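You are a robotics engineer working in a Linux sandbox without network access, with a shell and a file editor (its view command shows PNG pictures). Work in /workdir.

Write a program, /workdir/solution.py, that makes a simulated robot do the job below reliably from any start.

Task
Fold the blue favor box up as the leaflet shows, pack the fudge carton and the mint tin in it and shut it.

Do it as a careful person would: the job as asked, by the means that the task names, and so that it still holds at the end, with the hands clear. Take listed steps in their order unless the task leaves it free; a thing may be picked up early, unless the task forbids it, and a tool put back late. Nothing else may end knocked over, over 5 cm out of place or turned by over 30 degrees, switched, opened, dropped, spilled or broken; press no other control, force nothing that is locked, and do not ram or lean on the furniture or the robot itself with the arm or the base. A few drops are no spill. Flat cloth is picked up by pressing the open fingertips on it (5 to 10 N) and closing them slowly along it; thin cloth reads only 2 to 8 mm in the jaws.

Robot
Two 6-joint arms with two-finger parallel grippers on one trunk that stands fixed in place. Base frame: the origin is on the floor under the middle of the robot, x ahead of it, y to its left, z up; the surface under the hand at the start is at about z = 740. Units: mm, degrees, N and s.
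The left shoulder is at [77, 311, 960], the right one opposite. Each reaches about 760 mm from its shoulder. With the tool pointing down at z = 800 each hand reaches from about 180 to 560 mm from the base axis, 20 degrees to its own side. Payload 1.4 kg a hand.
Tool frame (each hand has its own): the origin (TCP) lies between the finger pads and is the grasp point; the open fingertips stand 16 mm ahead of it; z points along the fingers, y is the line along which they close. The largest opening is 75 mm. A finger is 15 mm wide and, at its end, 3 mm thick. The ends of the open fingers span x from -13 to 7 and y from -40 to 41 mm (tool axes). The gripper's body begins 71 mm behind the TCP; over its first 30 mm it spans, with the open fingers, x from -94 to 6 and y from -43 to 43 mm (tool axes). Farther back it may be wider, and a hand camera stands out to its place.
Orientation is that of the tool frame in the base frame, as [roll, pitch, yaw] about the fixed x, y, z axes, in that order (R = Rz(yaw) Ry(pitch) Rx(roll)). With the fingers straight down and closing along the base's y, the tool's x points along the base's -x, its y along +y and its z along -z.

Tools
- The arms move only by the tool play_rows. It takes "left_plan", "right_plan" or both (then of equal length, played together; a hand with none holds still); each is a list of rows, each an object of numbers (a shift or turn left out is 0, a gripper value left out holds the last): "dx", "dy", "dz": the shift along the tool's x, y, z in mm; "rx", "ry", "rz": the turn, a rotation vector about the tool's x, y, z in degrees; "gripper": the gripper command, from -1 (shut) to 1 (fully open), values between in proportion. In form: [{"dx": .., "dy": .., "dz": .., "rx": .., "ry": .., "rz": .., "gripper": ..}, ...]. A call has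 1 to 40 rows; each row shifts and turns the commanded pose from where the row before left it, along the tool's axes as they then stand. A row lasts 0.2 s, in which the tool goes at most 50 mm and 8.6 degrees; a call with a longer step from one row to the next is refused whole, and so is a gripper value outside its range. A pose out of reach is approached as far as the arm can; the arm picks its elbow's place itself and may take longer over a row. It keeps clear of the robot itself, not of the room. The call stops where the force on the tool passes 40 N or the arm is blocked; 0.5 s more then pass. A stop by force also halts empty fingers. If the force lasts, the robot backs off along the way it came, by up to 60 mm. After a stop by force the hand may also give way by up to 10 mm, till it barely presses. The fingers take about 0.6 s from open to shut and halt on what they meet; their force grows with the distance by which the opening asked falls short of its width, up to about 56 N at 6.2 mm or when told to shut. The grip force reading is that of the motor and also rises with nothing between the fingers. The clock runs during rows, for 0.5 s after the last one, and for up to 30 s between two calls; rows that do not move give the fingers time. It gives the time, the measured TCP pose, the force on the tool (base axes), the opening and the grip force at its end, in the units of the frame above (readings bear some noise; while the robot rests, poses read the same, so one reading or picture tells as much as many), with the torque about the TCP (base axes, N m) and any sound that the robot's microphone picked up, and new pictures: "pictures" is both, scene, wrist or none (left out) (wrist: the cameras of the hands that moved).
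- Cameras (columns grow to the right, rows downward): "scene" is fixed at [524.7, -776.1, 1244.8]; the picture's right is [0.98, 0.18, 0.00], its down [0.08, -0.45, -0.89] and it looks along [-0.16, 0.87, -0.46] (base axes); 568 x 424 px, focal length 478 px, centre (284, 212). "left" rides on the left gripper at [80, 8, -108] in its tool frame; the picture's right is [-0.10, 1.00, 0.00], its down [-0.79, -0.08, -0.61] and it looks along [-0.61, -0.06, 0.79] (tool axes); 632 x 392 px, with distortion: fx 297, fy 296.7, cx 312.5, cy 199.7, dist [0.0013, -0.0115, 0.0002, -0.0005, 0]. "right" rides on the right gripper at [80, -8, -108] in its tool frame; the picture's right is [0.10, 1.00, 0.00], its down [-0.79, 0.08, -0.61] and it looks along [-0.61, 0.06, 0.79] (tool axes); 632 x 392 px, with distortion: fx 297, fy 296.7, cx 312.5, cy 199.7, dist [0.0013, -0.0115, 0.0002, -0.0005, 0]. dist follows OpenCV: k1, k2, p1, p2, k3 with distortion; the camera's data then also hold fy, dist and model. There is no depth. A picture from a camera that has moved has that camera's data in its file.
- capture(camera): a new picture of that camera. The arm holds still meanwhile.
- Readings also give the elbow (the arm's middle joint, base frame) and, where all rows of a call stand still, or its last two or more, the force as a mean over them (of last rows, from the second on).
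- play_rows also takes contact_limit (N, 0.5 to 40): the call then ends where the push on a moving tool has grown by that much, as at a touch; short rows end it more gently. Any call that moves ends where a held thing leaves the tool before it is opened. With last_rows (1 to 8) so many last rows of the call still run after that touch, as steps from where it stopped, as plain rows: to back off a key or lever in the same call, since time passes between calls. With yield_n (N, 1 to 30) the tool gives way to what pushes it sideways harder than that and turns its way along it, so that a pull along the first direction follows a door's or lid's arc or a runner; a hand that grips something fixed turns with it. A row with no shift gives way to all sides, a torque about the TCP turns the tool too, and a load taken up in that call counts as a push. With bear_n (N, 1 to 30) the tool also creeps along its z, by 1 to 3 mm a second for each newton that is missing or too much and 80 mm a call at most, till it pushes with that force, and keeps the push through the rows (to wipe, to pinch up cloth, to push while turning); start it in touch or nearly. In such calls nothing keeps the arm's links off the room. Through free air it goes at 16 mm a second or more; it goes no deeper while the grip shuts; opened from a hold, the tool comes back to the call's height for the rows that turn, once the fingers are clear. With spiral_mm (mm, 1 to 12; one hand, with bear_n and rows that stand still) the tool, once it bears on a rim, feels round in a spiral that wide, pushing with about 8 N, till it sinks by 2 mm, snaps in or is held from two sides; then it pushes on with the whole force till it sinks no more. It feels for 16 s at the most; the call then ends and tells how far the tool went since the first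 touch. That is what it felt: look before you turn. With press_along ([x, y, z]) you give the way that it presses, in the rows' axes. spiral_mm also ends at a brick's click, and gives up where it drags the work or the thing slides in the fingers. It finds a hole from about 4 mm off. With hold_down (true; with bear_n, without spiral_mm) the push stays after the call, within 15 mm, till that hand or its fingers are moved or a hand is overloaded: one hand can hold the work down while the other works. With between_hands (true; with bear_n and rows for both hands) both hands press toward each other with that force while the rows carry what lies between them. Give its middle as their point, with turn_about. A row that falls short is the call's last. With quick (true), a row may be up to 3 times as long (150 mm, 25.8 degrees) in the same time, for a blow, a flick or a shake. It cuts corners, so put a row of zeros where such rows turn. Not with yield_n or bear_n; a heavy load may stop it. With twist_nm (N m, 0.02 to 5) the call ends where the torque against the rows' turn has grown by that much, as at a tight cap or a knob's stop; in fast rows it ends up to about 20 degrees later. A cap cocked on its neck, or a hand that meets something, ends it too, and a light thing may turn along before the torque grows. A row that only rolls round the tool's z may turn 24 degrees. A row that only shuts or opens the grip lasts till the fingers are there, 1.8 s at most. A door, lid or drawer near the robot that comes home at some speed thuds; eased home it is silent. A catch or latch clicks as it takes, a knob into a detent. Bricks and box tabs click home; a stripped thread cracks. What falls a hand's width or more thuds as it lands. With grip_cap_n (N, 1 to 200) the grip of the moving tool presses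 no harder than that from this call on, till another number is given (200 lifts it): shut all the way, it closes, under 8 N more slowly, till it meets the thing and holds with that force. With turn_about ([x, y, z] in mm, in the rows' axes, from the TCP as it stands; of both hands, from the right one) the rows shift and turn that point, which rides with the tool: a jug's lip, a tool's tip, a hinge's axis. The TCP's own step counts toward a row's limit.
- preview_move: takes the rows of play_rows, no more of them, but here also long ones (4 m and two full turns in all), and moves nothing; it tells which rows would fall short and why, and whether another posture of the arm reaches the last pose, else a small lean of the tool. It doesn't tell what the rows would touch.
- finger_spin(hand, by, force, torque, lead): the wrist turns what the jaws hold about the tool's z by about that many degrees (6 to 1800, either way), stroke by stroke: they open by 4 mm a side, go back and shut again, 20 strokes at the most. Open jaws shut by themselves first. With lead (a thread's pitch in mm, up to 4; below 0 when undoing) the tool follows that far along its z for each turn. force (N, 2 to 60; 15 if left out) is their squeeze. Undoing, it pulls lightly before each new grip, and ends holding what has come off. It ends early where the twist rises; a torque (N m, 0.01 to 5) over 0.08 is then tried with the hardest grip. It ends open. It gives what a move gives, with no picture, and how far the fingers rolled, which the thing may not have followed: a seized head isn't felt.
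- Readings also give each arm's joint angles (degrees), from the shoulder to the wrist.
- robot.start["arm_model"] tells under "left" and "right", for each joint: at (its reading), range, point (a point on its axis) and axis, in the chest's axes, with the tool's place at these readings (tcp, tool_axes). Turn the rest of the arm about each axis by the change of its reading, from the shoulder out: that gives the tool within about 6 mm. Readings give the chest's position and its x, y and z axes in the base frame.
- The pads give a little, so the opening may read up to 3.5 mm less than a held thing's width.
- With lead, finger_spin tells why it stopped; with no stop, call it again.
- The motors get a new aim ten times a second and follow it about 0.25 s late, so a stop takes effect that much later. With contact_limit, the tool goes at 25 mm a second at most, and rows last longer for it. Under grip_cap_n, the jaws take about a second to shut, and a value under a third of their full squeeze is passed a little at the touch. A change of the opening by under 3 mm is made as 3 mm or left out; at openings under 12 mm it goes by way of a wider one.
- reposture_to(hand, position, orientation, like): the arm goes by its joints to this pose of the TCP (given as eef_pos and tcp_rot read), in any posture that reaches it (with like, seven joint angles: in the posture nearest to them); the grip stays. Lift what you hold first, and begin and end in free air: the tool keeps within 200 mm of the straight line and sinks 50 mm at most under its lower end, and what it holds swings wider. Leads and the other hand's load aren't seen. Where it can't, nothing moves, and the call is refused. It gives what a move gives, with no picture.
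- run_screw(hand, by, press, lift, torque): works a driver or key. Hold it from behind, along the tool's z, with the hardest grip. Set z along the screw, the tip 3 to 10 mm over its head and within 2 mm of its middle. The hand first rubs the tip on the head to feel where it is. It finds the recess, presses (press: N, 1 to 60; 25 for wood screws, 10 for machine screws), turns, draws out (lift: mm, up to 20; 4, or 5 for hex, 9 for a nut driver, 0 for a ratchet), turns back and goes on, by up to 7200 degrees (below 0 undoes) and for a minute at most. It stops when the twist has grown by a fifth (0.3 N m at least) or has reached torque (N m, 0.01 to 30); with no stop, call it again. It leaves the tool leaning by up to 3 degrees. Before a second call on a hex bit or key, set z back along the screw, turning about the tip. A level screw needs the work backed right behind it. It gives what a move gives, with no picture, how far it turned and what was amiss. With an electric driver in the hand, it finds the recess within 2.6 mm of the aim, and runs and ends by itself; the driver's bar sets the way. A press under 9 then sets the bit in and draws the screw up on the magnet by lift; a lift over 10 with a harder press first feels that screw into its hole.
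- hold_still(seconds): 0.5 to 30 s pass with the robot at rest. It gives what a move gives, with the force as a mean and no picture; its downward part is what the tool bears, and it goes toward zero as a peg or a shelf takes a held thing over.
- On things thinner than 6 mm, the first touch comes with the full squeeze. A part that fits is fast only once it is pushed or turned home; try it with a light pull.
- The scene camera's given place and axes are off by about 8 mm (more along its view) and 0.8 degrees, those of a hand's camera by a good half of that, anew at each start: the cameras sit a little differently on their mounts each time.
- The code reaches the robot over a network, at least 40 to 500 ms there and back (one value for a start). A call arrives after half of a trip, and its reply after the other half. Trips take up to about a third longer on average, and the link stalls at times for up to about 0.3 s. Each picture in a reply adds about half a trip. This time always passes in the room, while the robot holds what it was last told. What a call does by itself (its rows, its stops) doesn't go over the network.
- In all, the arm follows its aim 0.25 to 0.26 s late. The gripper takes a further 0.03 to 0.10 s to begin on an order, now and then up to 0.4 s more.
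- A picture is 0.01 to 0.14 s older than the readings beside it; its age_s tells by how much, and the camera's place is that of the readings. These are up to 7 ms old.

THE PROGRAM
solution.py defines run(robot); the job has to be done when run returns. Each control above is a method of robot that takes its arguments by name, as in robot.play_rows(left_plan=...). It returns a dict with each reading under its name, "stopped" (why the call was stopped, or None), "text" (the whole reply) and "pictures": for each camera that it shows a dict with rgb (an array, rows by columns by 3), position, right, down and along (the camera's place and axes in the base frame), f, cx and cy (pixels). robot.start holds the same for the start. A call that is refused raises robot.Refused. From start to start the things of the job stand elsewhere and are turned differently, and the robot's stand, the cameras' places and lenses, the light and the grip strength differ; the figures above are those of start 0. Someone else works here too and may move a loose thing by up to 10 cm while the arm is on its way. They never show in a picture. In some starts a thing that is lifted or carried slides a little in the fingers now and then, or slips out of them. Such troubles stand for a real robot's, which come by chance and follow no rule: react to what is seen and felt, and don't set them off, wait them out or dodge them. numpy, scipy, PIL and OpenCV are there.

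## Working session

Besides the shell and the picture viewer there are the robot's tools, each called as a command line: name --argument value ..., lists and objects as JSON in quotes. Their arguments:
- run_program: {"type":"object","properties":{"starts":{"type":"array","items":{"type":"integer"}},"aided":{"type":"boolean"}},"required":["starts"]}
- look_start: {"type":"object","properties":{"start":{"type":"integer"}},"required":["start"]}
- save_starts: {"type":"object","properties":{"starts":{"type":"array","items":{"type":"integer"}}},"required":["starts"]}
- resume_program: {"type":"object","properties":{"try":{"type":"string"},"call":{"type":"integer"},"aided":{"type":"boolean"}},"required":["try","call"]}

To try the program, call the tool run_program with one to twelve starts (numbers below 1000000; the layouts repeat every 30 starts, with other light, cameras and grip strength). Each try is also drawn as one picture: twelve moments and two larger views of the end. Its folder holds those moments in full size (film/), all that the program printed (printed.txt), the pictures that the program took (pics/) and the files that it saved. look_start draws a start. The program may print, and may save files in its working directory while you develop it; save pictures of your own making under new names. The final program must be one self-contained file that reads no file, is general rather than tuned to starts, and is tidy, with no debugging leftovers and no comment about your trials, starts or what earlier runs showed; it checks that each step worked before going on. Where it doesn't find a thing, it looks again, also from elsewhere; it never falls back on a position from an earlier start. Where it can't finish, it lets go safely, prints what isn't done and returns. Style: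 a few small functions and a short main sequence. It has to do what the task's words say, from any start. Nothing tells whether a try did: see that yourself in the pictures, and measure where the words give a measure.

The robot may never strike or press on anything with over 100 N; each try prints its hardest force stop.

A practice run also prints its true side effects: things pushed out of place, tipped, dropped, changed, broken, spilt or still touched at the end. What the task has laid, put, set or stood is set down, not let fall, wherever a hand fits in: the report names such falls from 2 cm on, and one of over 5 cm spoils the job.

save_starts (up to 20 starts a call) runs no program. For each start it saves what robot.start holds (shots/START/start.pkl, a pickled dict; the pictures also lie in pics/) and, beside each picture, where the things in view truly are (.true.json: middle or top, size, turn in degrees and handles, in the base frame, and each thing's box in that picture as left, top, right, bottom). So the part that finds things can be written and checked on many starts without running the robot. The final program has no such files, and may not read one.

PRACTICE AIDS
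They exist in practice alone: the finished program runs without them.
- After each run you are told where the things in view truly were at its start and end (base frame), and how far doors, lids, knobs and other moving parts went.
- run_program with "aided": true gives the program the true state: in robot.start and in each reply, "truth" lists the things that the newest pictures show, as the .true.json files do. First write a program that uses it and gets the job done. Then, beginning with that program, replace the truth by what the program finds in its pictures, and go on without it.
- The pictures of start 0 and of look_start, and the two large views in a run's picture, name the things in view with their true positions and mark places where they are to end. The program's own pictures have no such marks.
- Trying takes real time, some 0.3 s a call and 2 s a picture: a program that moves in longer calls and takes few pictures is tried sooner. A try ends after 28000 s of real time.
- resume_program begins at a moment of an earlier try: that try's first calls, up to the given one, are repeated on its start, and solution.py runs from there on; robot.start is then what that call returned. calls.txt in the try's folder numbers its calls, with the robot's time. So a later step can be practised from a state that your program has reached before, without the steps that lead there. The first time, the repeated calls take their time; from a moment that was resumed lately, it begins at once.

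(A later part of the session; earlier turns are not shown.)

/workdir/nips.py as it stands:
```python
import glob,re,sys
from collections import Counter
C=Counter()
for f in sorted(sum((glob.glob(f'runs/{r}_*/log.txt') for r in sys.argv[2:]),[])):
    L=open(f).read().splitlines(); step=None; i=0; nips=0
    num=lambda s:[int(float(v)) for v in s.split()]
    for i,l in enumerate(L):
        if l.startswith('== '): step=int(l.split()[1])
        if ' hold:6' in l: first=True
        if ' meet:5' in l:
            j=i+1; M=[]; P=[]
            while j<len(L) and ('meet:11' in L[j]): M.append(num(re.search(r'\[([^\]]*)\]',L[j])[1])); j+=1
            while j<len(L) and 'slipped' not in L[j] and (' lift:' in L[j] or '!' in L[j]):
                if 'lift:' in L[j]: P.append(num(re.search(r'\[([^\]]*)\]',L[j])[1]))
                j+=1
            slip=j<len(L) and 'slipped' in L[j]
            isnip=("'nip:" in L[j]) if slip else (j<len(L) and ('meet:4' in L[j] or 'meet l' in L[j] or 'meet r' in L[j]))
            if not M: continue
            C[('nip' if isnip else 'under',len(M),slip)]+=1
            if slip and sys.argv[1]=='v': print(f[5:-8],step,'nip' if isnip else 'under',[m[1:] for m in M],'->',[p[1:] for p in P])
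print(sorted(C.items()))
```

```bash
cd /workdir && cat src/h_shut.py dev.py; cat sm.sh cl.sh
```

```text
def on_lid(back, lid, reach, out):
    """A point so far along the lid and so far outside it, for these angles of the back wall and the lid."""
    return 1.5 * Z + polar(back, 51) + polar(back + lid, reach) - out * normal(back + lid)


def on_flap(back, lid, flap, reach, out=0):
    return on_lid(back, lid, 113.1, 0) + polar(back + lid + flap, reach) - out * normal(back + lid + flap)


def raise_back(rig):
    """Draws the back wall up by the lid's flap, so that wall and lid stay off the table."""
    frame = Frame(rig, (-61.5, 0), (1, 0))
    worker, keys = frame.worker, [(0, 0, 72), (30, 5, 62), (55, 4, 50), (76, 0, 36), (40, 2, 60)]

    def at(angles, reach=17, opening=None):
        turn = rot(X, 90 - sum(angles)) @ rot(Y, -28)
        return frame(on_flap(*angles, reach), turn, normal(angles[0]) * min(1, angles[0] / 60), opening)
    hold(rig, frame, 0, 55)
    rig.hover({worker: [at(keys[0], 110, 60), at(keys[0], 70)]})
    rig.move({worker: [at(keys[0])]}, speed=10, fix=1)
    rig.grip(worker, 0)
    for start, end in zip(keys, keys[1:]):
        if end == keys[-1]:
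            rig.wait(6)
        rig.move({worker: [at(angles) for angles in between(start, end, 5)]}, speed=12)
    rig.move({worker: [at(keys[-1], 17, 0), at(keys[-1], 20, 75), at(keys[-1], 55)]}, speed=2)
    rig.travel({worker: [frame([0, -130, 200], rot(X, 20) @ rot(Y, -30))]})
    rig.withdraw([frame.holder])
    rig.sight['back wall'] = 33


# ---------------------------------------------------------------- packing and shutting

# Each thing's place along the box, and how far toward the front it may lie and leave room for the flap.
PLACES = {'fudge carton': (36, 7), 'mint tin': (-34, 27)}


def pack(rig, name):
    """Sets a thing into its half of the box, over the front wall or round the lid; true once it is seen there."""
    rig.survey()
    bring(rig, FOR_LID)
    place, frame = locate(rig, name), Frame(rig, (0, 0), (1, 0))
    (origin, axes), (half, room) = frame.place(), PLACES[name]
    x, y = (place[:2] - origin[:2]) @ axes[:2, :2]
    if abs(x) < 75 and -45 < y < room:
        return True
    arm = pick(rig, name, place)
    if np.hypot(x, y) < 170:
        rise, route = 74, []
    elif arm is rig.left:
        rise, route = 18, [(half, 145, 25), (half, 135, 78)]
    else:
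        rise, route = 18, [(155, -280, 25), (155, -110, 25), (142, -20, 80)]
    *path, end = [frame(point, rot(Z, -90 * arm.sign)) for point in route + [(half, -3, 78), (half, -3, 4)]]
    carry_thing(rig, arm, name, [lifted(arm.goal, rise)] + path)
    set_down(rig, arm, name, end)


def push_lid(frame, back, lid, reach=80, out=3):
    """The worker's shut fingertips push on the outside of the lid."""
    angle = back + lid
    force = normal(angle) * (out < 5) * np.interp(angle, [50, 105], [1, 160 / reach])
    turn = rot(X, np.interp(angle, [36, 110], [70, 45])) @ rot(Y, -17)
    return frame(on_lid(back, lid, reach, out) - 20 * X, turn, force)


def lower_lid(rig, frame):
    """Pushes the back wall upright and the lid over, while the holder keeps the box down by its front rim."""
    worker, holder, level = frame.worker, frame.holder, rot(X, -68)
    start = rig.sight['back wall'], rig.sight['lid']
    rig.hover({holder: [frame([0, 170, 110], level, opening=0), frame([0, 104, 75], level)]}, least=.3)
    under = push_lid(frame, *start, out=22)
    rig.travel({worker: [frame([0, -230, 200], rot(X, 40) @ rot(Y, -17), opening=0),
                         Way(under.point - 100 * frame.place()[1][:, 1], under.axes)]})
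    rig.move({holder: [frame([0, 104, 62], level)], worker: [under]}, speed=12, fix=1)
    rig.move({holder: [frame([0, 104, 56], level, force) for force in ([0, 0, -6], [0, -5, -14])]}, speed=5)
    keys = start, (70, start[1] + 4), (88, start[1] + 10), (90, max(35, start[1] + 10)), (90, 55)
    for start, end in zip(keys, keys[1:]):
        rig.move({worker: [push_lid(frame, *angles) for angles in between(start, end, 3)]}, speed=8)
    rig.move({worker: [push_lid(frame, 90, 55)]}, fix=1)
    away = [frame([0, 104, 56], level, -5 * Z), frame([0, 106, 64], level), frame([0, 165, 70], level)]
    rig.move({holder: away}, speed=8)
    rig.move({holder: [frame([0, 165, 115], level)]}, speed=10, rest=0)
    rig.move({worker: [push_lid(frame, 90, 60, 52)]}, speed=5, fix=2)


def on_top(frame, lid, tilt, opening, force=ZERO, up=0):
    """One fingertip stands on the lid, the other toward the front."""
    point = on_lid(90, lid, 85, 1.5) + rot(X, -tilt) @ Y * opening / 2 + up * Z
    return frame(point, rot(X, -tilt) @ rot(Y, -5), force, opening)


def on_lid_and_flap(frame, lid, flap, force=ZERO, up=0):
    span = on_flap(90, lid, flap, 27, 1.5) - on_lid(90, lid, 85, 1.5)
    return on_top(frame, lid, -heading(span[1:]), np.linalg.norm(span) - 2, force, up)


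def behind_box(frame, y, push=0, z=44):
    return frame([0, y, z], rot(X, 38) @ rot(Y, -12), [0, push, -.3 * push])


def tuck_flap(rig, frame):
    """One finger keeps the lid down, the other bends the flap in behind the front wall; the back is backed up."""
    backer, tucker, trim = frame.worker, frame.holder, -Z
    rig.move({tucker: [frame([0, 165, 150], rot(X, -30)), on_lid_and_flap(frame, 61, 60, up=22)]}, speed=15, fix=1)
    rig.move({tucker: [on_lid_and_flap(frame, 61, 66, trim)]}, speed=4)
    retreat = [push_lid(frame, 90, 61, 40, 18), behind_box(frame, -22, 0, 85), behind_box(frame, -22)]
    rig.move({backer: retreat}, speed=12, rest=0)
    rig.move({backer: [behind_box(frame, -3)]}, speed=5, fix=1)
    for lid, flap, push in (61, 80, 1), (61, 96, 2), (62, 112, 2.5), (68, 111, 2.5), (72, 108, 2), (74, 106, 2):
        rig.move({tucker: [on_lid_and_flap(frame, lid, flap, trim + push * normal(90 + lid + flap))],
                  backer: [behind_box(frame, -3, push + 1)]}, speed=4, turn=3)
        trim = trim + frame.lag(tucker).clip(-6, 6) * [0, .08, .25]
    for lid, tilt, opening in (78, 16, 44), (87, -3, 50):
        rig.move({tucker: [on_top(frame, lid, tilt, opening, min(trim[2], -3) * Z)],
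                  backer: [behind_box(frame, -3, 1.5)]}, speed=3, turn=3)


def shut(rig):
    """Brings the lid down with its flap inside, unless that is in already, and presses it flush."""
    frame = Frame(rig, (-61.5, 0), (1, 0))
    if rig.sight['back wall'] < 70:
        lower_lid(rig, frame)
        tuck_flap(rig, frame)
    else:
        rig.hover({frame.worker: [behind_box(frame, -60, 0, 120)], frame.holder: [on_top(frame, 90, -4, 38, up=70)]})
    rig.move({frame.holder: [on_top(frame, 88, -4, 38, -3 * Z), on_top(frame, 90, 0, 38, -5 * Z)]}, speed=3)
    rig.wait(8)
    rig.move({frame.worker: [behind_box(frame, -30), behind_box(frame, -60, 0, 120)]}, speed=15)
    rig.withdraw([frame.holder], 170)
    rig.sight['back wall'], rig.sight['lid'], rig.sight['lid flap'] = 89, 90, 88


# ======== dev hooks
import pickle, base64, sys, time, traceback
np.set_printoptions(precision=0, suppress=True, linewidth=200)
def log(*a): open('log.txt','a').write(' '.join(map(str,a))+'\n')
TRUTH={}; CALLS=[0]; REC=[]; NOW=[0]; PICS=[0]; STEP=[0]; VERB=0; STOP=None; RESUME=None; KEEP=0; TRIES=9
def short(n): return ''.join(w[0] for w in n.split()) if ' ' in n else n
def caller():
    fr=sys._getframe(2)
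    while fr.f_code.co_name in('move','travel','hover','grip','withdraw','play','learn','wait','survey','_move','<listcomp>'): fr=fr.f_back
    return fr
_take=Rig.take
def take(self,reply):
    for a in self.arms: a.F=np.array(reply[a.side+'_ft_force'])
    CALLS[0]+=1; NOW[0]=reply['time']; PICS[0]+=bool(reply.get('pictures'))
    TRUTH.update({t['name'].replace('blue favor box','').strip() or 'box':t for t in reply.get('truth',[])})
    for k in reply['text'].splitlines():
        if 'heard' in k or 'out of reach' in k: log('   !',k[:150] if 'heard' in k else (k[:400],[(a.side,reply[a.side+'_joint angles'],a.command.round(1).tolist()) for a in self.arms]).__repr__().replace('),','),\n'))
    if reply['stopped']: log('   ! stop',reply['stopped'][:200])
    return _take(self,reply)
Rig.take=take
def truepose():
    b=TRUTH.get('box'); return b and np.array([*b['centre'][:2],b['yaw']-90])
_learn=Rig.learn
def learn(self,views,moved,folded=(),least=.55):
    if KEEP: REC.append(dict(views=[(v.lens,v.arm.side,v.joints,v.mount) for v in views],moved=moved,folded=list(folded),state=self.sight.state.copy(),cov=self.sight.covariance.copy(),truth=dict(TRUTH),call=CALLS[0]))
    t0=time.process_time(); ok=_learn(self,views,moved,folded,least); s=self.sight; t=truepose(); txt=''
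    if t is not None:
        d=s.state[:3]-t; d[2]=wrap(d[2]); txt=f'err {d} '
        txt+=' '.join(f'{short(n)}={s[n]:.0f}/{TRUTH[n]["now"]:.0f}' for n in NAMES if n in TRUTH and 'now' in TRUTH[n] and (n in folded or abs(s[n]-TRUTH[n]['now'])>4))
    else: txt=' '.join(f'{short(n)}={s[n]:.0f}' for n in folded)
    if VERB or not ok or folded or s.match<.62: log(f'  #{CALLS[0]} {caller().f_code.co_name}',"".join(v.arm.side[0] for v in views),'ok' if ok else 'FAIL',f'{s.match:.2f}',s.state[:3],txt,f'{time.process_time()-t0:.0f}s')
    return ok
Rig.learn=learn
_mv=Rig.move
def _move(self,paths,*a,**k):
    _mv(self,paths,*a,**k)
    if VERB>1:
        fr=caller(); f=fr.f_locals.get('frame'); name=fr.f_code.co_name
        if VERB>2 or name in WATCH:
            log(f'    {CALLS[0]} {name}:{fr.f_lineno-fr.f_code.co_firstlineno}',*[f'{a.side[0]}{f.where(a) if f else a.pose()[0]} d{(a.pose()[0]-a.goal.point)@(f.place()[1] if f else np.eye(3))} w{a.width:.0f} F{a.F@(f.place()[1] if f else np.eye(3))}' for a in paths],
                *[f'{short(n)}={TRUTH[n]["now"]:.0f}' for n in SHOW if n in TRUTH and changed(n)],boxmove(f))
Rig.move=_move
BOX=[None]
def boxmove(f):
    t=truepose()
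    if t is None or f is None: return ''
    t=np.r_[t,TRUTH['box']['centre'][2]]
    if BOX[0] is None: BOX[0]=t
    d=t-BOX[0]; d[2]=wrap(d[2])
    if np.abs(d).max()<1: return ''
    BOX[0]=t; return f'BOX{np.r_[np.r_[d[:2],d[3]]@f.place()[1],d[2]]}'
WATCH=(); SHOW=NAMES[1:]; LAST={}
def changed(n):
    v=TRUTH[n].get('now',0)
    if abs(v-LAST.get(n,0))<1.5: return False
    LAST[n]=v; return True
_attempt=attempt
class Done(BaseException): pass
def attempt(rig,what,step,tries=9):
    STEP[0]+=1
    if RESUME and STEP[0]<RESUME[0]: return True
    pickle.dump((STEP[0],CALLS[0],[a.__dict__ for a in rig.arms],rig.sight.state,rig.sight.covariance,TRUTH),open(f'mark_{STEP[0]}.pkl','wb'))
    if STOP and STEP[0]>STOP: raise Done
    log(f'== {STEP[0]} {what} call {CALLS[0]} t {NOW[0]:.0f}')
    return _attempt(rig,what,step,min(tries,TRIES))
_recover=Rig.recover
def recover(self):
    e=sys.exc_info(); log(f'  TROUBLE #{CALLS[0]}',e[1],[f'{t.name}:{t.lineno}' for t in traceback.extract_tb(e[2])[1:]] if e[2] else 'gave up'); _recover(self)
Rig.recover=recover
_init=Rig.__init__
def init(self,robot):
    if not RESUME: return _init(self,robot)
    self.robot,self.sight,self.clicks,self.extra,self.places=robot,Sight(),0,Counter(),{}; self.edge,self.ends=EDGE or 200,dict(left=520,right=520)
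    self.left,self.right=self.arms=[Arm.__new__(Arm),Arm.__new__(Arm)]
    for a,d in zip(self.arms,RESUME[2]): a.__dict__=d
    for a in self.arms: a.__dict__.setdefault('gains',np.array(GAINS[a.side]))
    self.sight.found=True; CALLS[0]=RESUME[1]; self.sight.state,self.sight.covariance=RESUME[3:5]; TRUTH.update(RESUME[5])
    if REPOSE is not None:
        for a in self.arms: a.read(robot.start); a.restart(); a.sent=a.reading
        for a in self.arms:
            p,ax=a.reading; self.take(robot.reposture_to(hand=a.side,position=p.tolist(),orientation=Rotation.from_matrix(ax).as_euler('xyz',degrees=True).tolist(),like=np.insert(a.joints,2,0).tolist())); a.restart(); a.sent=p,ax
        for k,v in REPOSE.items():
            if k=='pose': self.sight.state[:3]=v
            else: self.sight[k]=v
REPOSE=None
Rig.__init__=init
Way.__reduce__=lambda s:(tuple,(tuple(s),))
_run=run
def run(robot):
    if RESUME:
        for d in RESUME[2]: d['goal']=Way(*d['goal'])
    try: _run(robot)
    except Done: pass
    finally:
        log('END call',CALLS[0],'t',NOW[0],'pics',PICS[0])
        if KEEP: pickle.dump(REC,open('rec.pkl','wb'))
SKIP=0
_over=overbend
def overbend(rig,frame,width,*a):
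    global SKIP
    if not SKIP: return _over(rig,frame,width,*a)
    SKIP-=1; rig.wait(3); rig.move({rig_w:[frame([0,-50,25],lean(10)),frame([0,-width,90],lean(20))] for rig_w in [frame.worker]})

GOFF=0
_grasp=grasp_at
def grasp_at(arm,name,place):
    w=_grasp(arm,name,place); return w._replace(point=w.point+GOFF*w.axes[:,0])
_find=View.find
def find(self,name,height=TABLE+19):
    r=_find(self,name,height); t=TRUTH.get(name)
    if t and (r[0] or height!=TABLE+19): log(f'  #{CALLS[0]} find',name,self.arm.side[0],r[0],np.array(r[1:]),'err',np.array(r[1:3])-t['centre'][:2],f'z {height-t["centre"][2]-9:.0f}','off',(np.r_[r[1:3],0]-(self.tcp+self.tool@TIP)*[1,1,0])@self.tool[:,:2] if height!=TABLE+19 else '')
    return r
View.find=find
EDGE=None
_tb=table_bounds
def table_bounds(views):
    r=_tb(views); log('  table',r); 
    grid = np.stack(np.meshgrid(np.arange(150., 560, 5), np.arange(-520, 521, 5), [TABLE]), -1)[:, :, 0]
    cv2.imwrite('wood.png',np.uint8(255*np.any([view.sample(view.cover, view.project(grid), order=0) < 0 for view in views], 0)))
    return (EDGE or r[0],r[1])
#!/bin/bash
# sm.sh RUN : summary of each try
for d in /workdir/runs/$1*; do echo "$(basename $d): $(awk '/^== /{if(s)printf "%s:%d ",s,$(NF-2)-c; s=$2; c=$(NF-2)} /^END/{printf "%s:%d",s,$3-c}' $d/log.txt)"; awk '/^== /{s=$2} /TROUBLE|FAIL|! stop|out of reach/{print "  s"s,$0}' $d/log.txt | sed -E 's/\.( +|\])/\1/g; s/\[ +/[/g; s/  +/ /g' | cut -c1-170; grep -A22 Traceback $d/printed.txt; done; true
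#!/bin/bash
sed -E 's/\.( +|\])/\1/g; s/\[ +/[/g; s/  +/ /g' | cut -c1-${1:-170}
```

```bash
cd /workdir && sed -i "s/while j<len(L) and ('lift:' in L\[j\] or '!' in L\[j\]):/while j<len(L) and 'slipped' not in L[j] and (' lift:' in L[j] or '!' in L[j]):/" nips.py && python3 nips.py v 137 138 | cut -c1-330; diff <(cat src_v3/*.py) <(cat src/*.py)
```

```text
137_start315 12 nip [[-47, -2], [-41, -2]] -> [[-39, 5], [-37, 13], [13, 24]]
137_start315 13 nip [[-48, -2], [-46, -2], [-42, -2]] -> [[-41, 6], [-38, 13], [14, 19]]
138_start338 8 nip [[-104, -2]] -> [[-102, 9], [-100, 21], [-95, 32], [-54, 39]]
138_start338 11 nip [[-42, -3]] -> [[-40, 5], [-38, 12], [-12, 24]]
138_start338 12 nip [[-42, -1]] -> [[-40, 8], [11, 24]]
138_start338 13 nip [[-49, -3], [-46, -3], [-44, -3]] -> [[-39, 3], [-36, 11], [3, 19]]
138_start340 4 nip [[-46, -1]] -> [[-44, 9], [-40, 19], [17, 26]]
138_start340 5 nip [[-47, -2]] -> [[-46, 6], [-43, 17], [12, 26]]
138_start340 8 nip [[-104, -1]] -> [[-103, 8], [-101, 21], [-97, 32], [-90, 44], [-48, 42]]
138_start340 12 nip [[-42, -1]] -> [[-41, 9], [-18, 22]]
138_start340 13 nip [[-48, -3], [-45, -3]] -> [[-39, 3], [-2, 13]]
138_start341 4 nip [[-46, -1]] -> [[-44, 10], [-42, 16], [2, 25]]
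138_start341 5 nip [[-47, -1]] -> [[-45, 12], [-43, 18], [10, 28]]
138_start341 8 nip [[-104, 0]] -> [[-101, 11], [-99, 23], [-95, 34], [-89, 43], [-49, 41]]
138_start342 8 nip [[-105, 0]] -> [[-104, 12], [-101, 24], [-97, 35], [-90, 45], [-52, 42]]
138_start342 13 nip [[-53, -2], [-49, -2], [-46, -2]] -> [[-39, 5], [-16, 19]]
[(('nip', 1, False), 71), (('nip', 1, True), 11), (('nip', 2, False), 17), (('nip', 2, True), 2), (('nip', 3, False), 17), (('nip', 3, True), 3), (('under', 1, False), 60), (('under', 2, False), 24), (('under', 3, False), 24)]
731a732,739
> def table_bounds(views):
>     """The x of the table's near edge, and how far the table reaches to the right and to the left."""
>     grid = np.stack(np.meshgrid(np.arange(150., 560, 5), np.arange(-520, 521, 5), [TABLE]), -1)[:, :, 0]
>     wood = np.any([view.sample(view.cover, view.project(grid), order=0) < 0 for view in views], 0)
>     x, y = grid[0, wood.sum(0) > 30, 0], grid[wood.sum(1) > 15, 0, 1]
>     return x.min(), {'right': -y.min(), 'left': y.max()}
> 
> 
733c741
<     """Finds the flat blank, and by it and the fingertips the errors of the arms and their cameras."""
---
>     """Finds the table and the flat blank, and by it and the fingertips the errors of the arms and their cameras."""
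742a751,752
>     rig.sight.arrange(rig.sight.state, views)
>     rig.edge, rig.ends = table_bounds(views)
830,833d839
< def is_aside(place):
<     return abs(place[1]) > 385 and np.hypot(place[0] - 60, abs(place[1]) - 300) < 465
< 
< 
837c843,845
<     if is_aside(place):
---
>     side = int(place[1] < 0)
>     farthest = rig.ends[rig.arms[side].side] - 45
>     if abs(place[1]) > min(385, farthest - 30) and np.hypot(place[0] - 60, abs(place[1]) - 300) < 465:
839c847
<     view = rig.overlook(*LOOKOUTS[1])[int(place[1] < 0)]
---
>     view = rig.overlook(*LOOKOUTS[1])[side]
841c849,850
<     spots = [np.array([x, y * view.arm.sign, TABLE + 1]) for y in (415, 440) for x in (380, 330, 430, 290)]
---
>     spots = [np.array([x, min(y, farthest) * view.arm.sign, TABLE + 1])
>              for y in (415, 440) for x in (380, 330, 430, 290)]
907,909c916,919
< def bring(rig, station):
<     """Gets the box to the station that suits the next step."""
<     for _ in range(12):
---
> def bring(rig, stations):
>     """Gets the box to the station that suits the next step and keeps it well on the table."""
>     station = np.array([np.interp(rig.edge, [280, 345], pair) for pair in zip(*stations)])
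>     for _ in range(16):
955c965
<         if frame.where(worker)[1] > -width - 6:
---
>         if frame.where(worker)[1] > -width - 1:
1312,1313c1322,1326
< # Stations: the x, y and heading of the box that give both hands room for a step.
< FOR_SIDES, FOR_ENDS, FOR_WINGS, FOR_LID = np.array([[455, 0, 0], [345, 80, 90], [482, 0, 0], [362, 35, 98.]])
---
> # Stations: the box's x, y and heading that give both hands room for a step, if the table's edge is near and if far.
> FOR_SIDES = (455, 0, 0), (470, 0, 0)
> FOR_ENDS = (345, 80, 90), (400, 140, 90)
> FOR_WINGS = (482, 0, 0), (530, 0, 0)
> FOR_LID = (362, 35, 98), (405, 35, 98)
1316c1329
< def folding(station, least, action, *arguments):
---
> def folding(stations, least, action, *arguments):
1322c1335
<         bring(rig, station)
---
>         bring(rig, stations)
```

```bash
cd /workdir && ls runs | grep -E "start(338|340|341|342)"; for s in 340 341; do awk '/^== /{s=$2} s==4||s==8||s==12' runs/138_start$s/log.txt | grep -v "hold:" | ./cl.sh 150 | head -90; done
```

```text
138_start338
138_start340
138_start341
138_start342
== 4 fold the left side call 58 t 112
 #60 step lr ok 0.92 [415 -110 190] err [10 0 0] ls=-0/-0 2s
 #63 drag r ok 0.85 [415 -110 190] err [10 0 0] 0s
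 #67 bring lr ok 0.95 [362 -28 191] err [9 -2 0] 1s
 #69 drag lr ok 0.94 [360 -26 191] err [7 -0 0] 1s
 #73 bring lr ok 0.94 [358 -33 221] err [10 -0 0] 1s
 #75 drag lr ok 0.90 [355 -34 221] err [7 -1 -0] 1s
 #79 bring lr ok 0.91 [362 -52 251] err [8 -1 -0] 1s
 #81 drag lr ok 0.88 [361 -53 251] err [7 -2 -0] 1s
 #86 bring lr ok 0.94 [369 -56 271] err [9 -1 -0] 1s
 #88 drag lr ok 0.88 [367 -56 271] err [7 -1 -0] 1s
 #93 bring lr ok 0.92 [393 -40 285] err [9 0 1] 1s
 #95 drag lr ok 0.91 [391 -40 285] err [7 0 1] 1s
 #100 bring lr ok 0.93 [394 -33 309] err [8 -1 1] 1s
 #102 drag lr ok 0.91 [394 -32 309] err [8 -0 1] 1s
 #107 bring lr ok 0.94 [409 -10 339] err [6 -0 0] 1s
 #109 drag lr ok 0.94 [410 -10 339] err [7 -0 0] 1s
 #113 bring lr ok 0.93 [445 -2 349] err [7 0 1] 1s
 #115 drag lr ok 0.93 [446 -2 348] err [8 0 0] 1s
 #119 bring lr ok 0.93 [448 2 360] err [7 -0 1] 1s
 #121 hold lr ok 0.92 [449 2 360] err [8 0 1] 1s
 124 meet:4 r[1 -61 35] d[1 5 5] w56 F[1 1 2] 
 #125 meet r ok 0.87 [450 2 360] err [9 -0 1] 0s
 126 meet:5 r[0 -61 -1] d[0 6 -1] w56 F[3 2 10] 
 127 meet:11 r[-0 -46 -1] d[-0 4 0] w57 F[-7 -10 6] 
 128 lift:16 r[1 -44 9] d[1 0 -2] w57 F[-9 -13 -1] ls=11 BOX[-0 1 0 1]
 129 lift:16 r[1 -40 19] d[1 -1 -3] w57 F[-11 -14 1] ls=23 
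 130 lift:16 r[-0 17 26] d[-0 51 -3] w56 F[-9 -6 1] ls=6 
 TROUBLE #130 the panel slipped off the finger ['step:1336', 'fold_side:1046', 'crease:1037', 'nip:993', 'lift:987']
 #138 step lr ok 0.93 [449 4 360] err [8 1 -0] ls=5/6 2s
 #140 hold lr ok 0.92 [448 3 360] err [7 0 -0] 1s
 143 meet:4 r[-2 -64 32] d[-2 3 2] w56 F[1 -0 3] 
 #144 meet r ok 0.87 [449 3 360] err [8 -0 -0] 0s
 145 meet:5 r[-3 -64 -2] d[-3 3 -2] w56 F[1 -0 10] 
 146 meet:11 r[-4 -45 -2] d[-4 4 -0] w57 F[-7 -11 6] 
 147 lift:16 r[-4 -43 8] d[-4 1 -2] w57 F[-7 -13 0] ls=17 
 148 lift:16 r[0 -38 20] d[0 1 -1] w57 F[-9 -13 1] ls=32 
 149 lift:16 r[-0 -37 21] d[-0 -2 -4] w57 F[-10 -14 3] ls=34 BOX[-0 1 0 0]
 150 lift:16 r[0 -34 25] d[0 -2 -3] w57 F[-10 -15 3] ls=39 
 153 meet:4 r[-3 -65 30] d[-3 -0 -0] w56 F[-3 -2 2] ls=18 
 #154 meet r ok 0.81 [449 4 360] err [8 0 -0] 0s
 155 meet:5 r[-1 -65 -2] d[-1 -0 -2] w56 F[3 -1 11] BOX[-1 -0 0 0]
 156 meet:11 r[-1 -45 -1] d[-1 3 1] w56 F[-6 -8 5] 
 157 lift:16 r[-1 -39 12] d[-1 2 2] w56 F[-7 -10 2] ls=36 
 158 lift:16 r[-1 -33 20] d[-1 -0 0] w56 F[-9 -10 2] ls=46 
 159 lift:16 r[-1 -26 27] d[-1 -2 -1] w56 F[-9 -8 -1] ls=58 
 160 lift:16 r[-0 -14 33] d[-0 -1 0] w56 F[-11 -9 -1] ls=74 
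 #178 step lr ok 0.73 [448 4 360] err [8 -0 -0] ls=92/93 lfe=-16/-34 lbe=-13/-35 2s
== 8 fold the front wall, wall top, inner wall call 296 t 678
 #298 step lr ok 0.87 [345 85 451] err [7 1 1] fw=-1/0 wt=2/0 iw=1/0 6s
 #300 hold rl ok 0.86 [344 85 451] err [6 1 1] 1s
 303 meet:4 l[1 -121 32] d[1 0 2] w56 F[-0 -1 3] 
 #304 meet l ok 0.86 [344 85 451] err [6 1 1] 0s
 305 meet:5 l[-1 -121 -1] d[-1 1 -1] w56 F[-1 -0 9] 
 306 meet:11 l[-1 -104 -1] d[-1 0 -0] w56 F[-4 -9 8] 
 307 lift:16 l[0 -103 8] d[0 0 -3] w57 F[-0 -11 -3] fw=3 wt=2 
 308 lift:16 l[0 -101 21] d[0 -0 -2] w57 F[-0 -9 -2] fw=5 wt=7 iw=6 
 309 lift:16 l[-0 -97 32] d[-0 0 -3] w56 F[-1 -9 -2] fw=8 wt=11 iw=10 
 310 lift:16 l[-0 -90 44] d[-0 1 -2] w56 F[-3 -11 3] fw=10 wt=18 iw=14 
 311 lift:16 l[8 -48 42] d[8 38 -9] w56 F[-3 -2 2] fw=-0 wt=6 iw=-2 
 TROUBLE #311 the panel slipped off the finger ['step:1336', 'fold_front:1176', 'lift_front:1092', 'nip:993', 'lift:987']
 #319 step lr ok 0.85 [344 84 451] err [7 1 1] fw=0/0 wt=3/6 iw=2/-2 6s
 #321 hold rl ok 0.86 [343 84 451] err [6 1 1] 1s
 324 meet:4 l[1 -121 30] d[1 0 0] w56 F[-0 -1 3] 
 #325 meet l ok 0.86 [344 85 451] err [7 2 1] 1s
 326 meet:5 l[-1 -121 -1] d[-1 0 -1] w56 F[-0 1 11] 
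 327 meet:11 l[-1 -107 -1] d[-1 -3 -0] w56 F[-2 -8 9] 
 328 lift:16 l[-0 -102 10] d[-0 4 -2] w57 F[0 -8 -2] wt=13 iw=4 
 329 lift:16 l[-0 -98 21] d[-0 2 -2] w57 F[1 -9 -0] wt=20 iw=9 
 330 lift:16 l[-0 -91 31] d[-0 3 -3] w57 F[-0 -9 1] wt=29 iw=14 
 331 lift:16 l[-0 -73 43] d[-0 12 -1] w56 F[-5 -9 6] wt=54 
 334 meet:4 l[-1 -122 30] d[-1 -2 0] w56 F[-1 -1 2] wt=29 iw=1 
 #335 meet l ok 0.82 [344 83 450] err [7 0 0] 0s
 336 meet:5 l[-1 -122 -1] d[-1 -1 -1] w56 F[3 -2 10] wt=24 
 337 meet:11 l[-1 -101 -1] d[-1 2 -0] w56 F[-4 -6 7] 
 338 lift:16 l[-1 -97 11] d[-1 2 0] w56 F[-0 -4 -2] wt=36 iw=3 
 339 lift:16 l[-1 -90 21] d[-1 3 -2] w56 F[-1 -4 -3] fw=2 wt=42 iw=5 
 340 lift:16 l[-2 -83 29] d[-2 2 -3] w56 F[-0 -3 -3] fw=6 wt=46 
 341 lift:16 l[-1 -74 39] d[-1 3 -3] w56 F[-0 -3 -3] fw=10 wt=51 iw=7 
 342 lift:16 l[-2 -64 44] d[-2 2 -5] w56 F[1 -3 -3] fw=13 wt=57 iw=9 
 343 lift:16 l[-2 -52 50] d[-2 1 -4] w56 F[1 -4 -4] fw=18 wt=62 
 344 lift:16 l[-1 -46 55] d[-1 -5 -3] w56 F[-3 -6 0] fw=25 
 345 lift:16 l[-1 -35 62] d[-1 -5 -2] w56 F[-2 -6 0] fw=36 
 346 lift:16 l[-1 -22 68] d[-1 -3 0] w56 F[-4 -4 1] fw=48 wt=61 
 #350 step lr ok 0.73 [344 84 450] err [7 0 0] fw=24/20 wt=21/34 iw=21/1 6s
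 #352 hold rl ok 0.84 [343 84 451] err [6 -0 1] wt=17/34 iw=17/1 1s
 #356 sweep_front l ok 0.82 [344 83 450] err [7 -1 0] wt=16/34 iw=16/1 0s
 ! heard: click, click
 #382 step lr ok 0.82 [344 85 451] err [7 -0 1] fw=88/90 wt=88/83 iw=88/96 5s
== 12 fold the right lid wing call 474 t 1084
== 4 fold the left side call 58 t 111
 #60 step lr ok 0.92 [424 -120 215] err [-10 0 -0] ls=-1/-0 2s
 #63 drag r ok 0.88 [424 -120 215] err [-10 -0 -0] 0s
 #67 bring lr ok 0.95 [367 -37 215] err [-11 -0 -0] 1s
 #69 drag lr ok 0.87 [367 -37 215] err [-11 0 -0] 1s
 #73 bring lr ok 0.92 [369 -47 247] err [-12 0 -1] 1s
 #75 drag lr ok 0.90 [369 -48 248] err [-12 -1 -0] 1s
 #80 bring lr ok 0.93 [382 -50 271] err [-10 1 -1] 1s
 #82 drag lr ok 0.85 [381 -51 272] err [-11 0 -0] 1s
 #87 bring lr ok 0.93 [404 -35 285] err [-10 1 -1] 1s
 #89 drag lr ok 0.90 [404 -35 286] err [-10 1 -0] 1s
 #93 bring lr ok 0.93 [412 -26 315] err [-12 1 1] 1s
 #95 drag lr ok 0.92 [413 -26 315] err [-11 1 1] 1s
 #99 bring lr ok 0.93 [429 -7 347] err [-13 1 -0] 1s
 #101 drag lr ok 0.93 [430 -7 347] err [-12 1 -0] 1s
 #105 bring lr ok 0.93 [453 3 354] err [-14 1 -0] 1s
 #107 drag lr ok 0.95 [455 3 354] err [-12 1 -0] 1s
 #111 bring lr ok 0.93 [454 1 362] err [-14 1 -0] 1s
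 #113 hold lr ok 0.91 [455 1 362] err [-13 1 -0] 1s
 116 meet:4 r[-2 -64 31] d[-2 2 1] w56 F[0 1 2] 
 #117 meet r ok 0.87 [457 0 361] err [-11 0 -1] 0s
 118 meet:5 r[-5 -67 -2] d[-5 -1 -2] w56 F[-0 0 11] 
 119 meet:11 r[-7 -46 -1] d[-7 3 1] w57 F[-7 -9 6] 
 120 lift:16 r[-7 -44 10] d[-7 1 -2] w57 F[-8 -12 -1] ls=11 
 121 lift:16 r[-7 -42 16] d[-7 -3 -7] w57 F[-11 -14 0] ls=18 BOX[0 1 0 0]
 122 lift:16 r[-5 2 25] d[-5 34 -7] w56 F[-7 -3 0] ls=8 
 TROUBLE #122 the panel slipped off the finger ['step:1336', 'fold_side:1046', 'crease:1037', 'nip:993', 'lift:987']
 #130 step lr ok 0.92 [454 3 362] err [-13 1 -0] ls=7/8 2s
 #132 hold lr ok 0.89 [454 3 362] err [-13 1 -0] 1s
 135 meet:4 r[-4 -62 27] d[-4 5 -3] w56 F[0 0 2] 
 #136 meet r ok 0.82 [456 2 362] err [-11 -0 -0] 0s
 137 meet:5 r[-6 -66 -2] d[-6 -0 -2] w56 F[1 1 11] 
 138 meet:11 r[-8 -45 -1] d[-8 4 1] w57 F[-5 -8 7] 
 139 lift:16 r[-6 -42 8] d[-6 1 -3] w57 F[-10 -13 1] ls=16 BOX[0 1 0 0]
 140 lift:16 r[-6 -37 19] d[-6 -1 -3] w57 F[-10 -13 3] ls=31 BOX[0 1 0 0]
 141 lift:16 r[-6 -36 21] d[-6 -3 -6] w57 F[-10 -13 2] ls=33 
 142 lift:16 r[-6 -34 25] d[-6 -4 -4] w57 F[-10 -14 4] ls=38 
 145 meet:4 r[-1 -65 29] d[-1 -0 -1] w56 F[-1 0 2] ls=18 
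 #146 meet r ok 0.67 [455 4 362] err [-12 0 0] 0s
 147 meet:5 r[-5 -67 -1] d[-5 -2 -1] w56 F[1 -1 12] 
 148 meet:11 r[-7 -45 -1] d[-7 3 1] w57 F[-8 -8 7] 
 149 lift:16 r[-7 -40 11] d[-7 0 0] w57 F[-10 -10 2] ls=31 
 150 lift:16 r[-6 -37 18] d[-6 -4 -2] w57 F[-10 -8 2] ls=41 
 151 lift:16 r[-6 -28 27] d[-6 -3 -2] w56 F[-10 -8 0] ls=55 
 152 lift:16 r[-6 -16 34] d[-6 -2 -0] w56 F[-10 -7 0] ls=72 
 #168 step lr ok 0.87 [455 6 362] err [-12 1 0] ls=87/88 1s
== 8 fold the front wall, wall top, inner wall call 287 t 667
 #289 step lr ok 0.84 [345 85 450] err [-12 2 -0] fw=0/0 wt=0/0 iw=-0/0 5s
 #291 hold rl ok 0.89 [344 86 450] err [-13 3 -0] 1s
 294 meet:4 l[-2 -121 30] d[-2 0 0] w56 F[-0 -1 2] 
 #295 meet l ok 0.85 [344 86 450] err [-13 3 -0] 0s
 296 meet:5 l[-4 -122 -1] d[-4 -0 -1] w56 F[2 -0 12] 
 297 meet:11 l[-4 -104 -0] d[-4 1 1] w57 F[-4 -8 7] 
 298 lift:16 l[-3 -101 11] d[-3 1 -1] w57 F[-1 -11 -3] fw=3 wt=2 iw=2 
 299 lift:16 l[-3 -99 23] d[-3 -0 -1] w57 F[-0 -10 -2] fw=6 wt=7 iw=6 
 300 lift:16 l[-3 -95 34] d[-3 1 -2] w57 F[1 -9 -2] fw=7 wt=12 iw=11 
 301 lift:16 l[-3 -89 43] d[-3 0 -3] w57 F[-5 -11 4] fw=10 wt=18 iw=14 
 302 lift:16 l[4 -49 41] d[4 36 -10] w56 F[-4 -2 2] fw=-0 wt=7 iw=-2 
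 TROUBLE #302 the panel slipped off the finger ['step:1336', 'fold_front:1176', 'lift_front:1092', 'nip:993', 'lift:987']
 #310 step lr ok 0.85 [344 84 450] err [-12 2 -0] fw=1/0 wt=2/7 iw=2/-2 6s
 #312 hold rl ok 0.87 [343 84 450] err [-13 2 0] wt=3/7 1s
 315 meet:4 l[1 -121 31] d[1 1 1] w56 F[-0 -1 2] 
 #316 meet l ok 0.90 [343 86 450] err [-13 3 0] wt=2/7 1s
 317 meet:5 l[-3 -121 -1] d[-3 0 -1] w56 F[0 0 12] 
 318 meet:11 l[-3 -104 -0] d[-3 1 1] w56 F[-6 -8 9] 
 319 lift:16 l[-2 -101 12] d[-2 2 -0] w57 F[-0 -9 -2] wt=14 iw=3 
 320 lift:16 l[-2 -96 24] d[-2 2 0] w57 F[-1 -9 -1] wt=22 iw=9 
 321 lift:16 l[-2 -88 34] d[-2 5 -1] w56 F[-5 -10 5] wt=34 iw=14 BOX[-0 1 0 0]
 322 lift:16 l[-2 -75 43] d[-2 8 -1] w56 F[-4 -10 7] wt=51 
 325 meet:4 l[1 -123 32] d[1 -2 2] w56 F[0 -1 3] wt=26 iw=1 
 #326 meet l ok 0.87 [343 84 450] err [-13 2 -0] 0s
 327 meet:5 l[-2 -124 -1] d[-2 -3 -1] w56 F[0 -2 12] wt=21 
 328 meet:11 l[-3 -106 -0] d[-3 -2 0] w56 F[-4 -7 9] 
 329 lift:16 l[-2 -99 13] d[-2 5 1] w56 F[-1 -3 -3] wt=30 
 330 lift:16 l[-2 -93 22] d[-2 3 -0] w56 F[-1 -3 -3] wt=38 iw=4 
 331 lift:16 l[-2 -87 31] d[-2 1 -2] w56 F[0 -1 -3] fw=5 wt=41 
 332 lift:16 l[-2 -80 39] d[-2 1 -3] w56 F[0 -3 -4] fw=9 wt=45 iw=7 
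 333 lift:16 l[-3 -71 47] d[-3 0 -3] w56 F[-1 -2 -3] fw=13 wt=49 
 334 lift:16 l[-3 -61 55] d[-3 0 -3] w56 F[0 -4 -3] fw=18 wt=53 iw=10 
 335 lift:16 l[-2 -51 61] d[-2 -1 -2] w56 F[1 -3 -4] fw=25 
 336 lift:16 l[-3 -39 68] d[-3 -1 -0] w56 F[-5 -5 1] fw=35 
 337 lift:16 l[-3 -31 72] d[-3 -4 -1] w56 F[-5 -6 1] fw=42 
 338 lift:16 l[-3 -22 75] d[-3 -3 -1] w56 F[-5 -5 2] fw=50 
 #342 step lr ok 0.82 [343 84 450] err [-13 1 -0] fw=20/21 wt=16/28 iw=16/1 6s
 #344 hold rl ok 0.84 [343 85 450] err [-13 2 -0] wt=14/28 iw=13/1 1s
 #348 sweep_front l ok 0.85 [342 85 450] err [-14 2 -0] wt=14/28 iw=13/1 1s
 ! heard: click, click
 #374 step lr ok 0.80 [343 85 450] err [-13 1 -0] fw=89/90 wt=84/82 iw=84/97 5s
== 12 fold the right lid wing call 466 t 1085
 #468 step lr ok 0.89 [479 2 360] err [-13 0 -0] wt=75/82 iw=85/97 rlw=1/0 2s
```

```bash
cd /workdir && awk '/^== /{s=$2} s==10' runs/138_start334/log.txt | ./cl.sh 260 | head -70
```

```text
== 10 fold the right back ear call 318 t 721
 #320 step lr ok 0.84 [360 88 88] err [-1 1 1] wt=46/80 iw=47/99 rbe=-37/-37 2s
 #323 carry l ok 0.79 [360 89 88] err [-1 2 1] wt=46/80 iw=47/99 1s
 #332 bring lr ok 0.81 [341 81 90] err [-1 1 1] wt=46/80 iw=47/99 1s
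 333 hold:3 r[-2 201 63] d[-2 1 -2] w0 F[-0 0 2] l[2 -112 122] d[2 -2 2] w73 F[6 1 1] ls=90 lbe=86 BOX[-4 4 0 -1]
 #334 hold rl ok 0.68 [342 81 90] err [-0 1 1] fw=98/90 wt=44/80 iw=44/99 1s
 335 hold:5 r[-3 201 17] d[-3 1 -3] w0 F[-0 -1 3] 
 336 hold:6 r[-3 203 -3] d[-3 3 -7] w0 F[-1 -1 16] 
 #338 fold_ear l ok 0.85 [342 82 90] err [-0 2 1] fw=98/90 wt=44/80 iw=44/99 1s
 ! ("left hand out of reach, approached as far as the arm can: row 2 (row 2: the arm would meet the robot's body; short by 9.0 mm and 0.0 degrees)", [('left', [63.5, 33.4, 0.0, 97.5, 46.4, 87.9, -0.7], [63.4, 38.5, 99.6, 39.7, 86.9, 0.8]),
 ('right', [12.0, 33.8, 0.0, 127.8, 6.6, 56.6, 19.6], [11.9, 37.2, 129.4, 6.0, 64.1, 17.6])])
 TROUBLE #339 a hand could not follow its path ['step:1336', 'fold_ear:1071', '_move:1411', 'move:603', 'play:594']
 ! ("left hand out of reach, approached as far as the arm can: row 1 (row 1: the arm would meet the robot's body; short by 13.0 mm and 1.0 degrees)", [('left', [63.5, 33.5, 0.0, 97.5, 46.2, 87.9, -0.5], [62.5, 24.5, 83.0, 67.4, 87.0, -1.4]),
 ('right', [12.0, 33.7, 0.0, 127.7, 6.2, 54.0, 20.0], [12.0, 33.8, 127.8, 6.6, 56.5, 19.6])])
 #347 step lr ok 0.85 [342 80 90] err [1 1 1] wt=45/80 iw=45/99 rbe=-37/-37 2s
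 348 hold:3 r[-1 199 61] d[-1 -1 -4] w0 F[0 1 1] l[2 -110 123] d[2 0 3] w75 F[6 2 -0] BOX[-1 1 0 0]
 #349 hold rl ok 0.67 [342 81 90] err [1 2 1] fw=99/90 wt=44/80 iw=43/99 1s
 350 hold:5 r[-1 201 18] d[-1 1 -2] w0 F[1 -0 3] 
 351 hold:6 r[-2 203 -3] d[-2 3 -7] w0 F[0 1 15] 
 #353 fold_ear l ok 0.85 [342 81 90] err [1 2 1] fw=99/90 wt=44/80 iw=43/99 1s
 ! ("left hand out of reach, approached as far as the arm can: row 2 (row 2: the arm would meet the robot's body; short by 8.0 mm and 0.0 degrees)", [('left', [63.6, 33.9, 0.0, 96.7, 46.3, 87.9, -0.3], [63.4, 38.7, 99.4, 39.8, 86.8, 0.8]),
 ('right', [12.1, 34.0, 0.0, 127.6, 6.8, 56.4, 19.9], [12.1, 37.3, 129.3, 6.1, 64.0, 18.7])])
 TROUBLE #354 a hand could not follow its path ['step:1336', 'fold_ear:1071', '_move:1411', 'move:603', 'play:594']
 ! ("left hand out of reach, approached as far as the arm can: row 1 (row 1: the arm would meet the robot's body; short by 12.0 mm and 1.0 degrees)", [('left', [63.6, 34.2, 0.0, 96.7, 46.2, 88.0, -0.2], [62.6, 25.0, 82.2, 67.3, 87.0, -1.0]),
 ('right', [12.1, 33.9, 0.0, 127.4, 6.5, 53.7, 20.5], [12.1, 34.0, 127.6, 6.8, 56.4, 19.9])])
 ! stop stopped in row 2 (left hand): the arm was blocked (arm near the robot's body); the commanded pose is now the measured one
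 #362 step lr ok 0.84 [342 80 90] err [1 1 1] wt=45/80 iw=45/99 rbe=-37/-37 2s
 363 hold:3 r[-0 199 63] d[-0 -1 -2] w0 F[0 -1 2] l[2 -110 122] d[2 0 2] w75 F[6 2 -1] 
 #364 hold rl ok 0.68 [341 80 90] err [0 1 1] fw=97/90 wt=43/80 iw=42/99 1s
 365 hold:5 r[-1 202 18] d[-1 2 -2] w0 F[0 -0 3] 
 366 hold:6 r[1 204 -2] d[1 4 -6] w0 F[-1 1 17] 
 #368 fold_ear l ok 0.88 [342 81 90] err [1 2 1] fw=97/90 wt=43/80 iw=42/99 0s
 ! ("left hand out of reach, approached as far as the arm can: row 4 (row 4: the arm would meet the robot's body; short by 4.0 mm and 0.0 degrees)", [('left', [63.4, 36.2, 0.0, 98.6, 42.2, 88.0, -0.3], [63.4, 38.7, 99.4, 39.8, 88.9, 0.8]),
 ('right', [12.2, 33.7, 0.0, 127.4, 7.1, 57.5, 19.7], [12.1, 37.3, 129.2, 6.3, 66.0, 17.3])])
 TROUBLE #369 a hand could not follow its path ['step:1336', 'fold_ear:1071', '_move:1411', 'move:603', 'play:594']
 ! ("left hand out of reach, approached as far as the arm can: row 1 (row 1: the arm would meet the robot's body; short by 9.0 mm and 1.0 degrees)", [('left', [63.4, 36.2, 0.0, 98.7, 41.8, 88.0, -0.3], [62.4, 24.9, 82.3, 67.3, 89.2, -1.1]),
 ('right', [12.3, 33.6, 0.0, 127.2, 6.8, 55.1, 20.1], [12.2, 33.7, 127.4, 7.1, 57.5, 19.7])])
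 #376 step lr ok 0.80 [342 80 90] err [1 2 1] wt=45/80 iw=45/99 rbe=-37/-37 2s
 377 hold:3 r[-1 200 63] d[-1 -0 -2] w0 F[0 -1 2] l[0 -115 118] d[0 -5 -2] w75 F[5 1 -1] BOX[0 1 0 0]
 #378 hold rl ok 0.69 [342 80 90] err [1 2 1] fw=98/90 wt=44/80 iw=43/99 1s
 379 hold:5 r[-2 200 19] d[-2 0 -1] w0 F[0 1 3] 
 380 hold:6 r[-3 203 -3] d[-3 3 -7] w0 F[0 1 14] 
 #382 fold_ear l ok 0.87 [342 80 90] err [1 2 1] fw=98/90 wt=44/80 iw=43/99 0s
 ! ("left hand out of reach, approached as far as the arm can: row 3 (row 3: the arm would meet the robot's body; short by 4.0 mm and 0.0 degrees)", [('left', [63.4, 37.3, 0.0, 98.0, 42.9, 88.9, 0.8], [63.4, 38.8, 99.1, 39.9, 88.9, 0.8]),
 ('right', [11.8, 33.8, 0.0, 127.6, 7.1, 56.7, 19.8], [11.7, 37.2, 129.3, 6.2, 64.0, 18.5])])
 TROUBLE #383 a hand could not follow its path ['step:1336', 'fold_ear:1071', '_move:1411', 'move:603', 'play:594']
 ! ("left hand out of reach, approached as far as the arm can: row 1 (row 1: the arm would meet the robot's body; short by 9.0 mm and 1.0 degrees)", [('left', [63.3, 37.7, 0.0, 98.0, 42.5, 88.9, 0.9], [62.5, 25.8, 81.1, 68.8, 90.1, 0.1]),
 ('right', [12.0, 33.7, 0.0, 127.5, 6.6, 54.3, 20.4], [11.8, 33.8, 127.7, 7.1, 56.7, 19.8])])
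 ! stop stopped in row 1 (left hand): the arm was blocked (arm near the robot's body); the commanded pose is now the measured one
 #390 step lr ok 0.83 [342 80 90] err [1 2 1] wt=45/80 iw=45/99 rbe=-37/-37 2s
 391 hold:3 r[-1 200 63] d[-1 0 -2] w0 F[1 -1 2] l[2 -110 122] d[2 -0 2] w75 F[6 0 -0] 
 #392 hold rl ok 0.68 [342 79 90] err [1 1 1] fw=98/90 wt=45/80 iw=43/99 1s
 393 hold:5 r[-3 200 18] d[-3 -0 -2] w0 F[0 0 2] 
 394 hold:6 r[-3 202 -3] d[-3 2 -7] w0 F[-0 -0 14] 
 #396 fold_ear l ok 0.87 [342 80 90] err [1 2 1] fw=98/90 wt=45/80 iw=43/99 0s
 ! ("left hand out of reach, approached as far as the arm can: row 3 (row 3: the arm would meet the robot's body; short by 10.0 mm and 0.0 degrees)", [('left', [63.5, 34.7, 0.0, 97.4, 44.8, 88.0, 0.2], [63.4, 38.7, 99.2, 39.9, 88.9, 0.8]),
 ('right', [11.8, 33.8, 0.0, 127.7, 6.9, 56.6, 20.0], [11.6, 37.2, 129.4, 6.3, 63.9, 18.4])])
 TROUBLE #397 a hand could not follow its path ['step:1336', 'fold_ear:1071', '_move:1411', 'move:603', 'play:594']
 ! ("left hand out of reach, approached as far as the arm can: row 1 (row 1: the arm would meet the robot's body; short by 10.0 mm and 2.0 degrees)", [('left', [63.5, 34.7, 0.0, 97.5, 44.7, 88.0, 0.2], [62.5, 25.0, 82.1, 67.3, 89.2, -0.5]),
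 ('right', [11.8, 33.8, 0.0, 127.7, 6.4, 54.1, 20.6], [11.8, 33.8, 127.8, 6.9, 56.6, 20.1])])
 #405 step lr ok 0.84 [342 79 90] err [1 1 1] wt=45/80 iw=45/99 rbe=-37/-37 2s
 406 hold:3 r[-1 199 63] d[-1 -1 -2] w0 F[0 -0 2] l[2 -111 122] d[2 -1 2] w75 F[6 0 -1] 
 #407 hold rl ok 0.68 [342 79 90] err [1 1 1] fw=97/90 wt=45/80 iw=42/99 1s
 408 hold:5 r[-2 199 18] d[-2 -1 -2] w0 F[-0 -1 4] 
 409 hold:6 r[-3 202 -3] d[-3 2 -7] w0 F[-0 -1 15] 
 #411 fold_ear l ok 0.88 [343 80 90] err [2 2 1] fw=97/90 wt=45/80 iw=42/99 0s
 #421 step lr ok 0.80 [340 81 90] err [1 1 0] wt=45/80 iw=44/99 rbe=89/88 2s
```

```bash
cd /workdir && cat body.py | head -40; grep -l "robot's body" runs/1[0-3]*/log.txt | head -20; grep -h "rbe=" runs/13[78]*/log.txt | grep step | grep -o "rbe=-[0-9]*/-[0-9]*" | sort | uniq -c
```

```text
def run(robot):
    g=Rig(robot); rng=np.random.default_rng(5)
    b=[t for t in robot.start['truth'] if t['name']=='blue favor box'][0]; c=np.r_[b['centre'][:2],TABLE]+rot(Z,b['yaw']-90)@[-50,0,0]
    home=lambda a:Way(np.array([300,a.sign*400,TABLE+150]),DOWN)
    try:
        g.travel({a:[home(a)] for a in g.arms})
        for a in g.arms:
            n=0
            while n<16:
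                R=rot(Z,rng.uniform(-60,60))@rot(X,-a.sign*rng.uniform(-30,50))@rot(Y,rng.uniform(-25,25))@DOWN
                d=R@unit(np.array([-.45,0,.9])); h=rng.uniform(60,190)
                if d[2]>-.6: continue
                p=c+np.r_[rng.uniform(-90,90,2),0]+d*h/d[2]; w=Way(p,R)
                if a.margin(w)<8 or not 240<p[0]<540 or p[1]*a.sign<-150: continue
                try:
                    import copy; t=copy.deepcopy(a); k=t.count(w,40,8)
                    for l in range(k,0,-1): t.advance(w,1/l)
                except Failed: continue
                g.travel({a:[w]},rest=1); g.views([a]); n+=1
            g.travel({a:[Way(np.array([330,a.sign*250,TABLE+130]),DOWN),home(a)]})
        a=g.right; g.wait(1); log(a.sent[0],a.reading[0])
        r=g.take(robot.reposture_to(hand='right',position=[340,-330,900],orientation=[180,0,180])); log(r['text']); a.restart(); a.sent=(np.array([340,-330,900.]),DOWN)
        for p in ([400,-300,850],[300,-400,890],[340,-330,880]):
            g.travel({a:[Way(np.array(p,float),DOWN)]},rest=3); log(p,a.pose()[0],(a.joints-a.wanted)*10)
    except Failed as e: log('FAILED',e)
    pickle.dump((robot.start,REC),open('log.pkl','wb'))
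runs/138_start334/log.txt
      1 rbe=-13/-34
      1 rbe=-13/-37
      1 rbe=-14/-13
      1 rbe=-14/-35
      2 rbe=-14/-36
      1 rbe=-15/-14
      1 rbe=-15/-15
      1 rbe=-15/-36
      2 rbe=-16/-15
      3 rbe=-16/-16
      1 rbe=-16/-34
      1 rbe=-17/-34
      3 rbe=-17/-36
      1 rbe=-18/-17
      1 rbe=-18/-32
      1 rbe=-18/-35
      1 rbe=-18/-37
      2 rbe=-19/-36
      3 rbe=-20/-35
      1 rbe=-21/-32
      1 rbe=-22/-30
      2 rbe=-22/-36
      1 rbe=-23/-21
      1 rbe=-24/-34
      2 rbe=-24/-36
      1 rbe=-25/-32
      1 rbe=-26/-32
      1 rbe=-27/-26
      6 rbe=-27/-32
      1 rbe=-30/-29
      1 rbe=-30/-35
      2 rbe=-31/-32
      1 rbe=-31/-35
      1 rbe=-34/-33
      1 rbe=-34/-34
      2 rbe=-35/-35
      2 rbe=-35/-36
      1 rbe=-36/-36
      6 rbe=-37/-37
```

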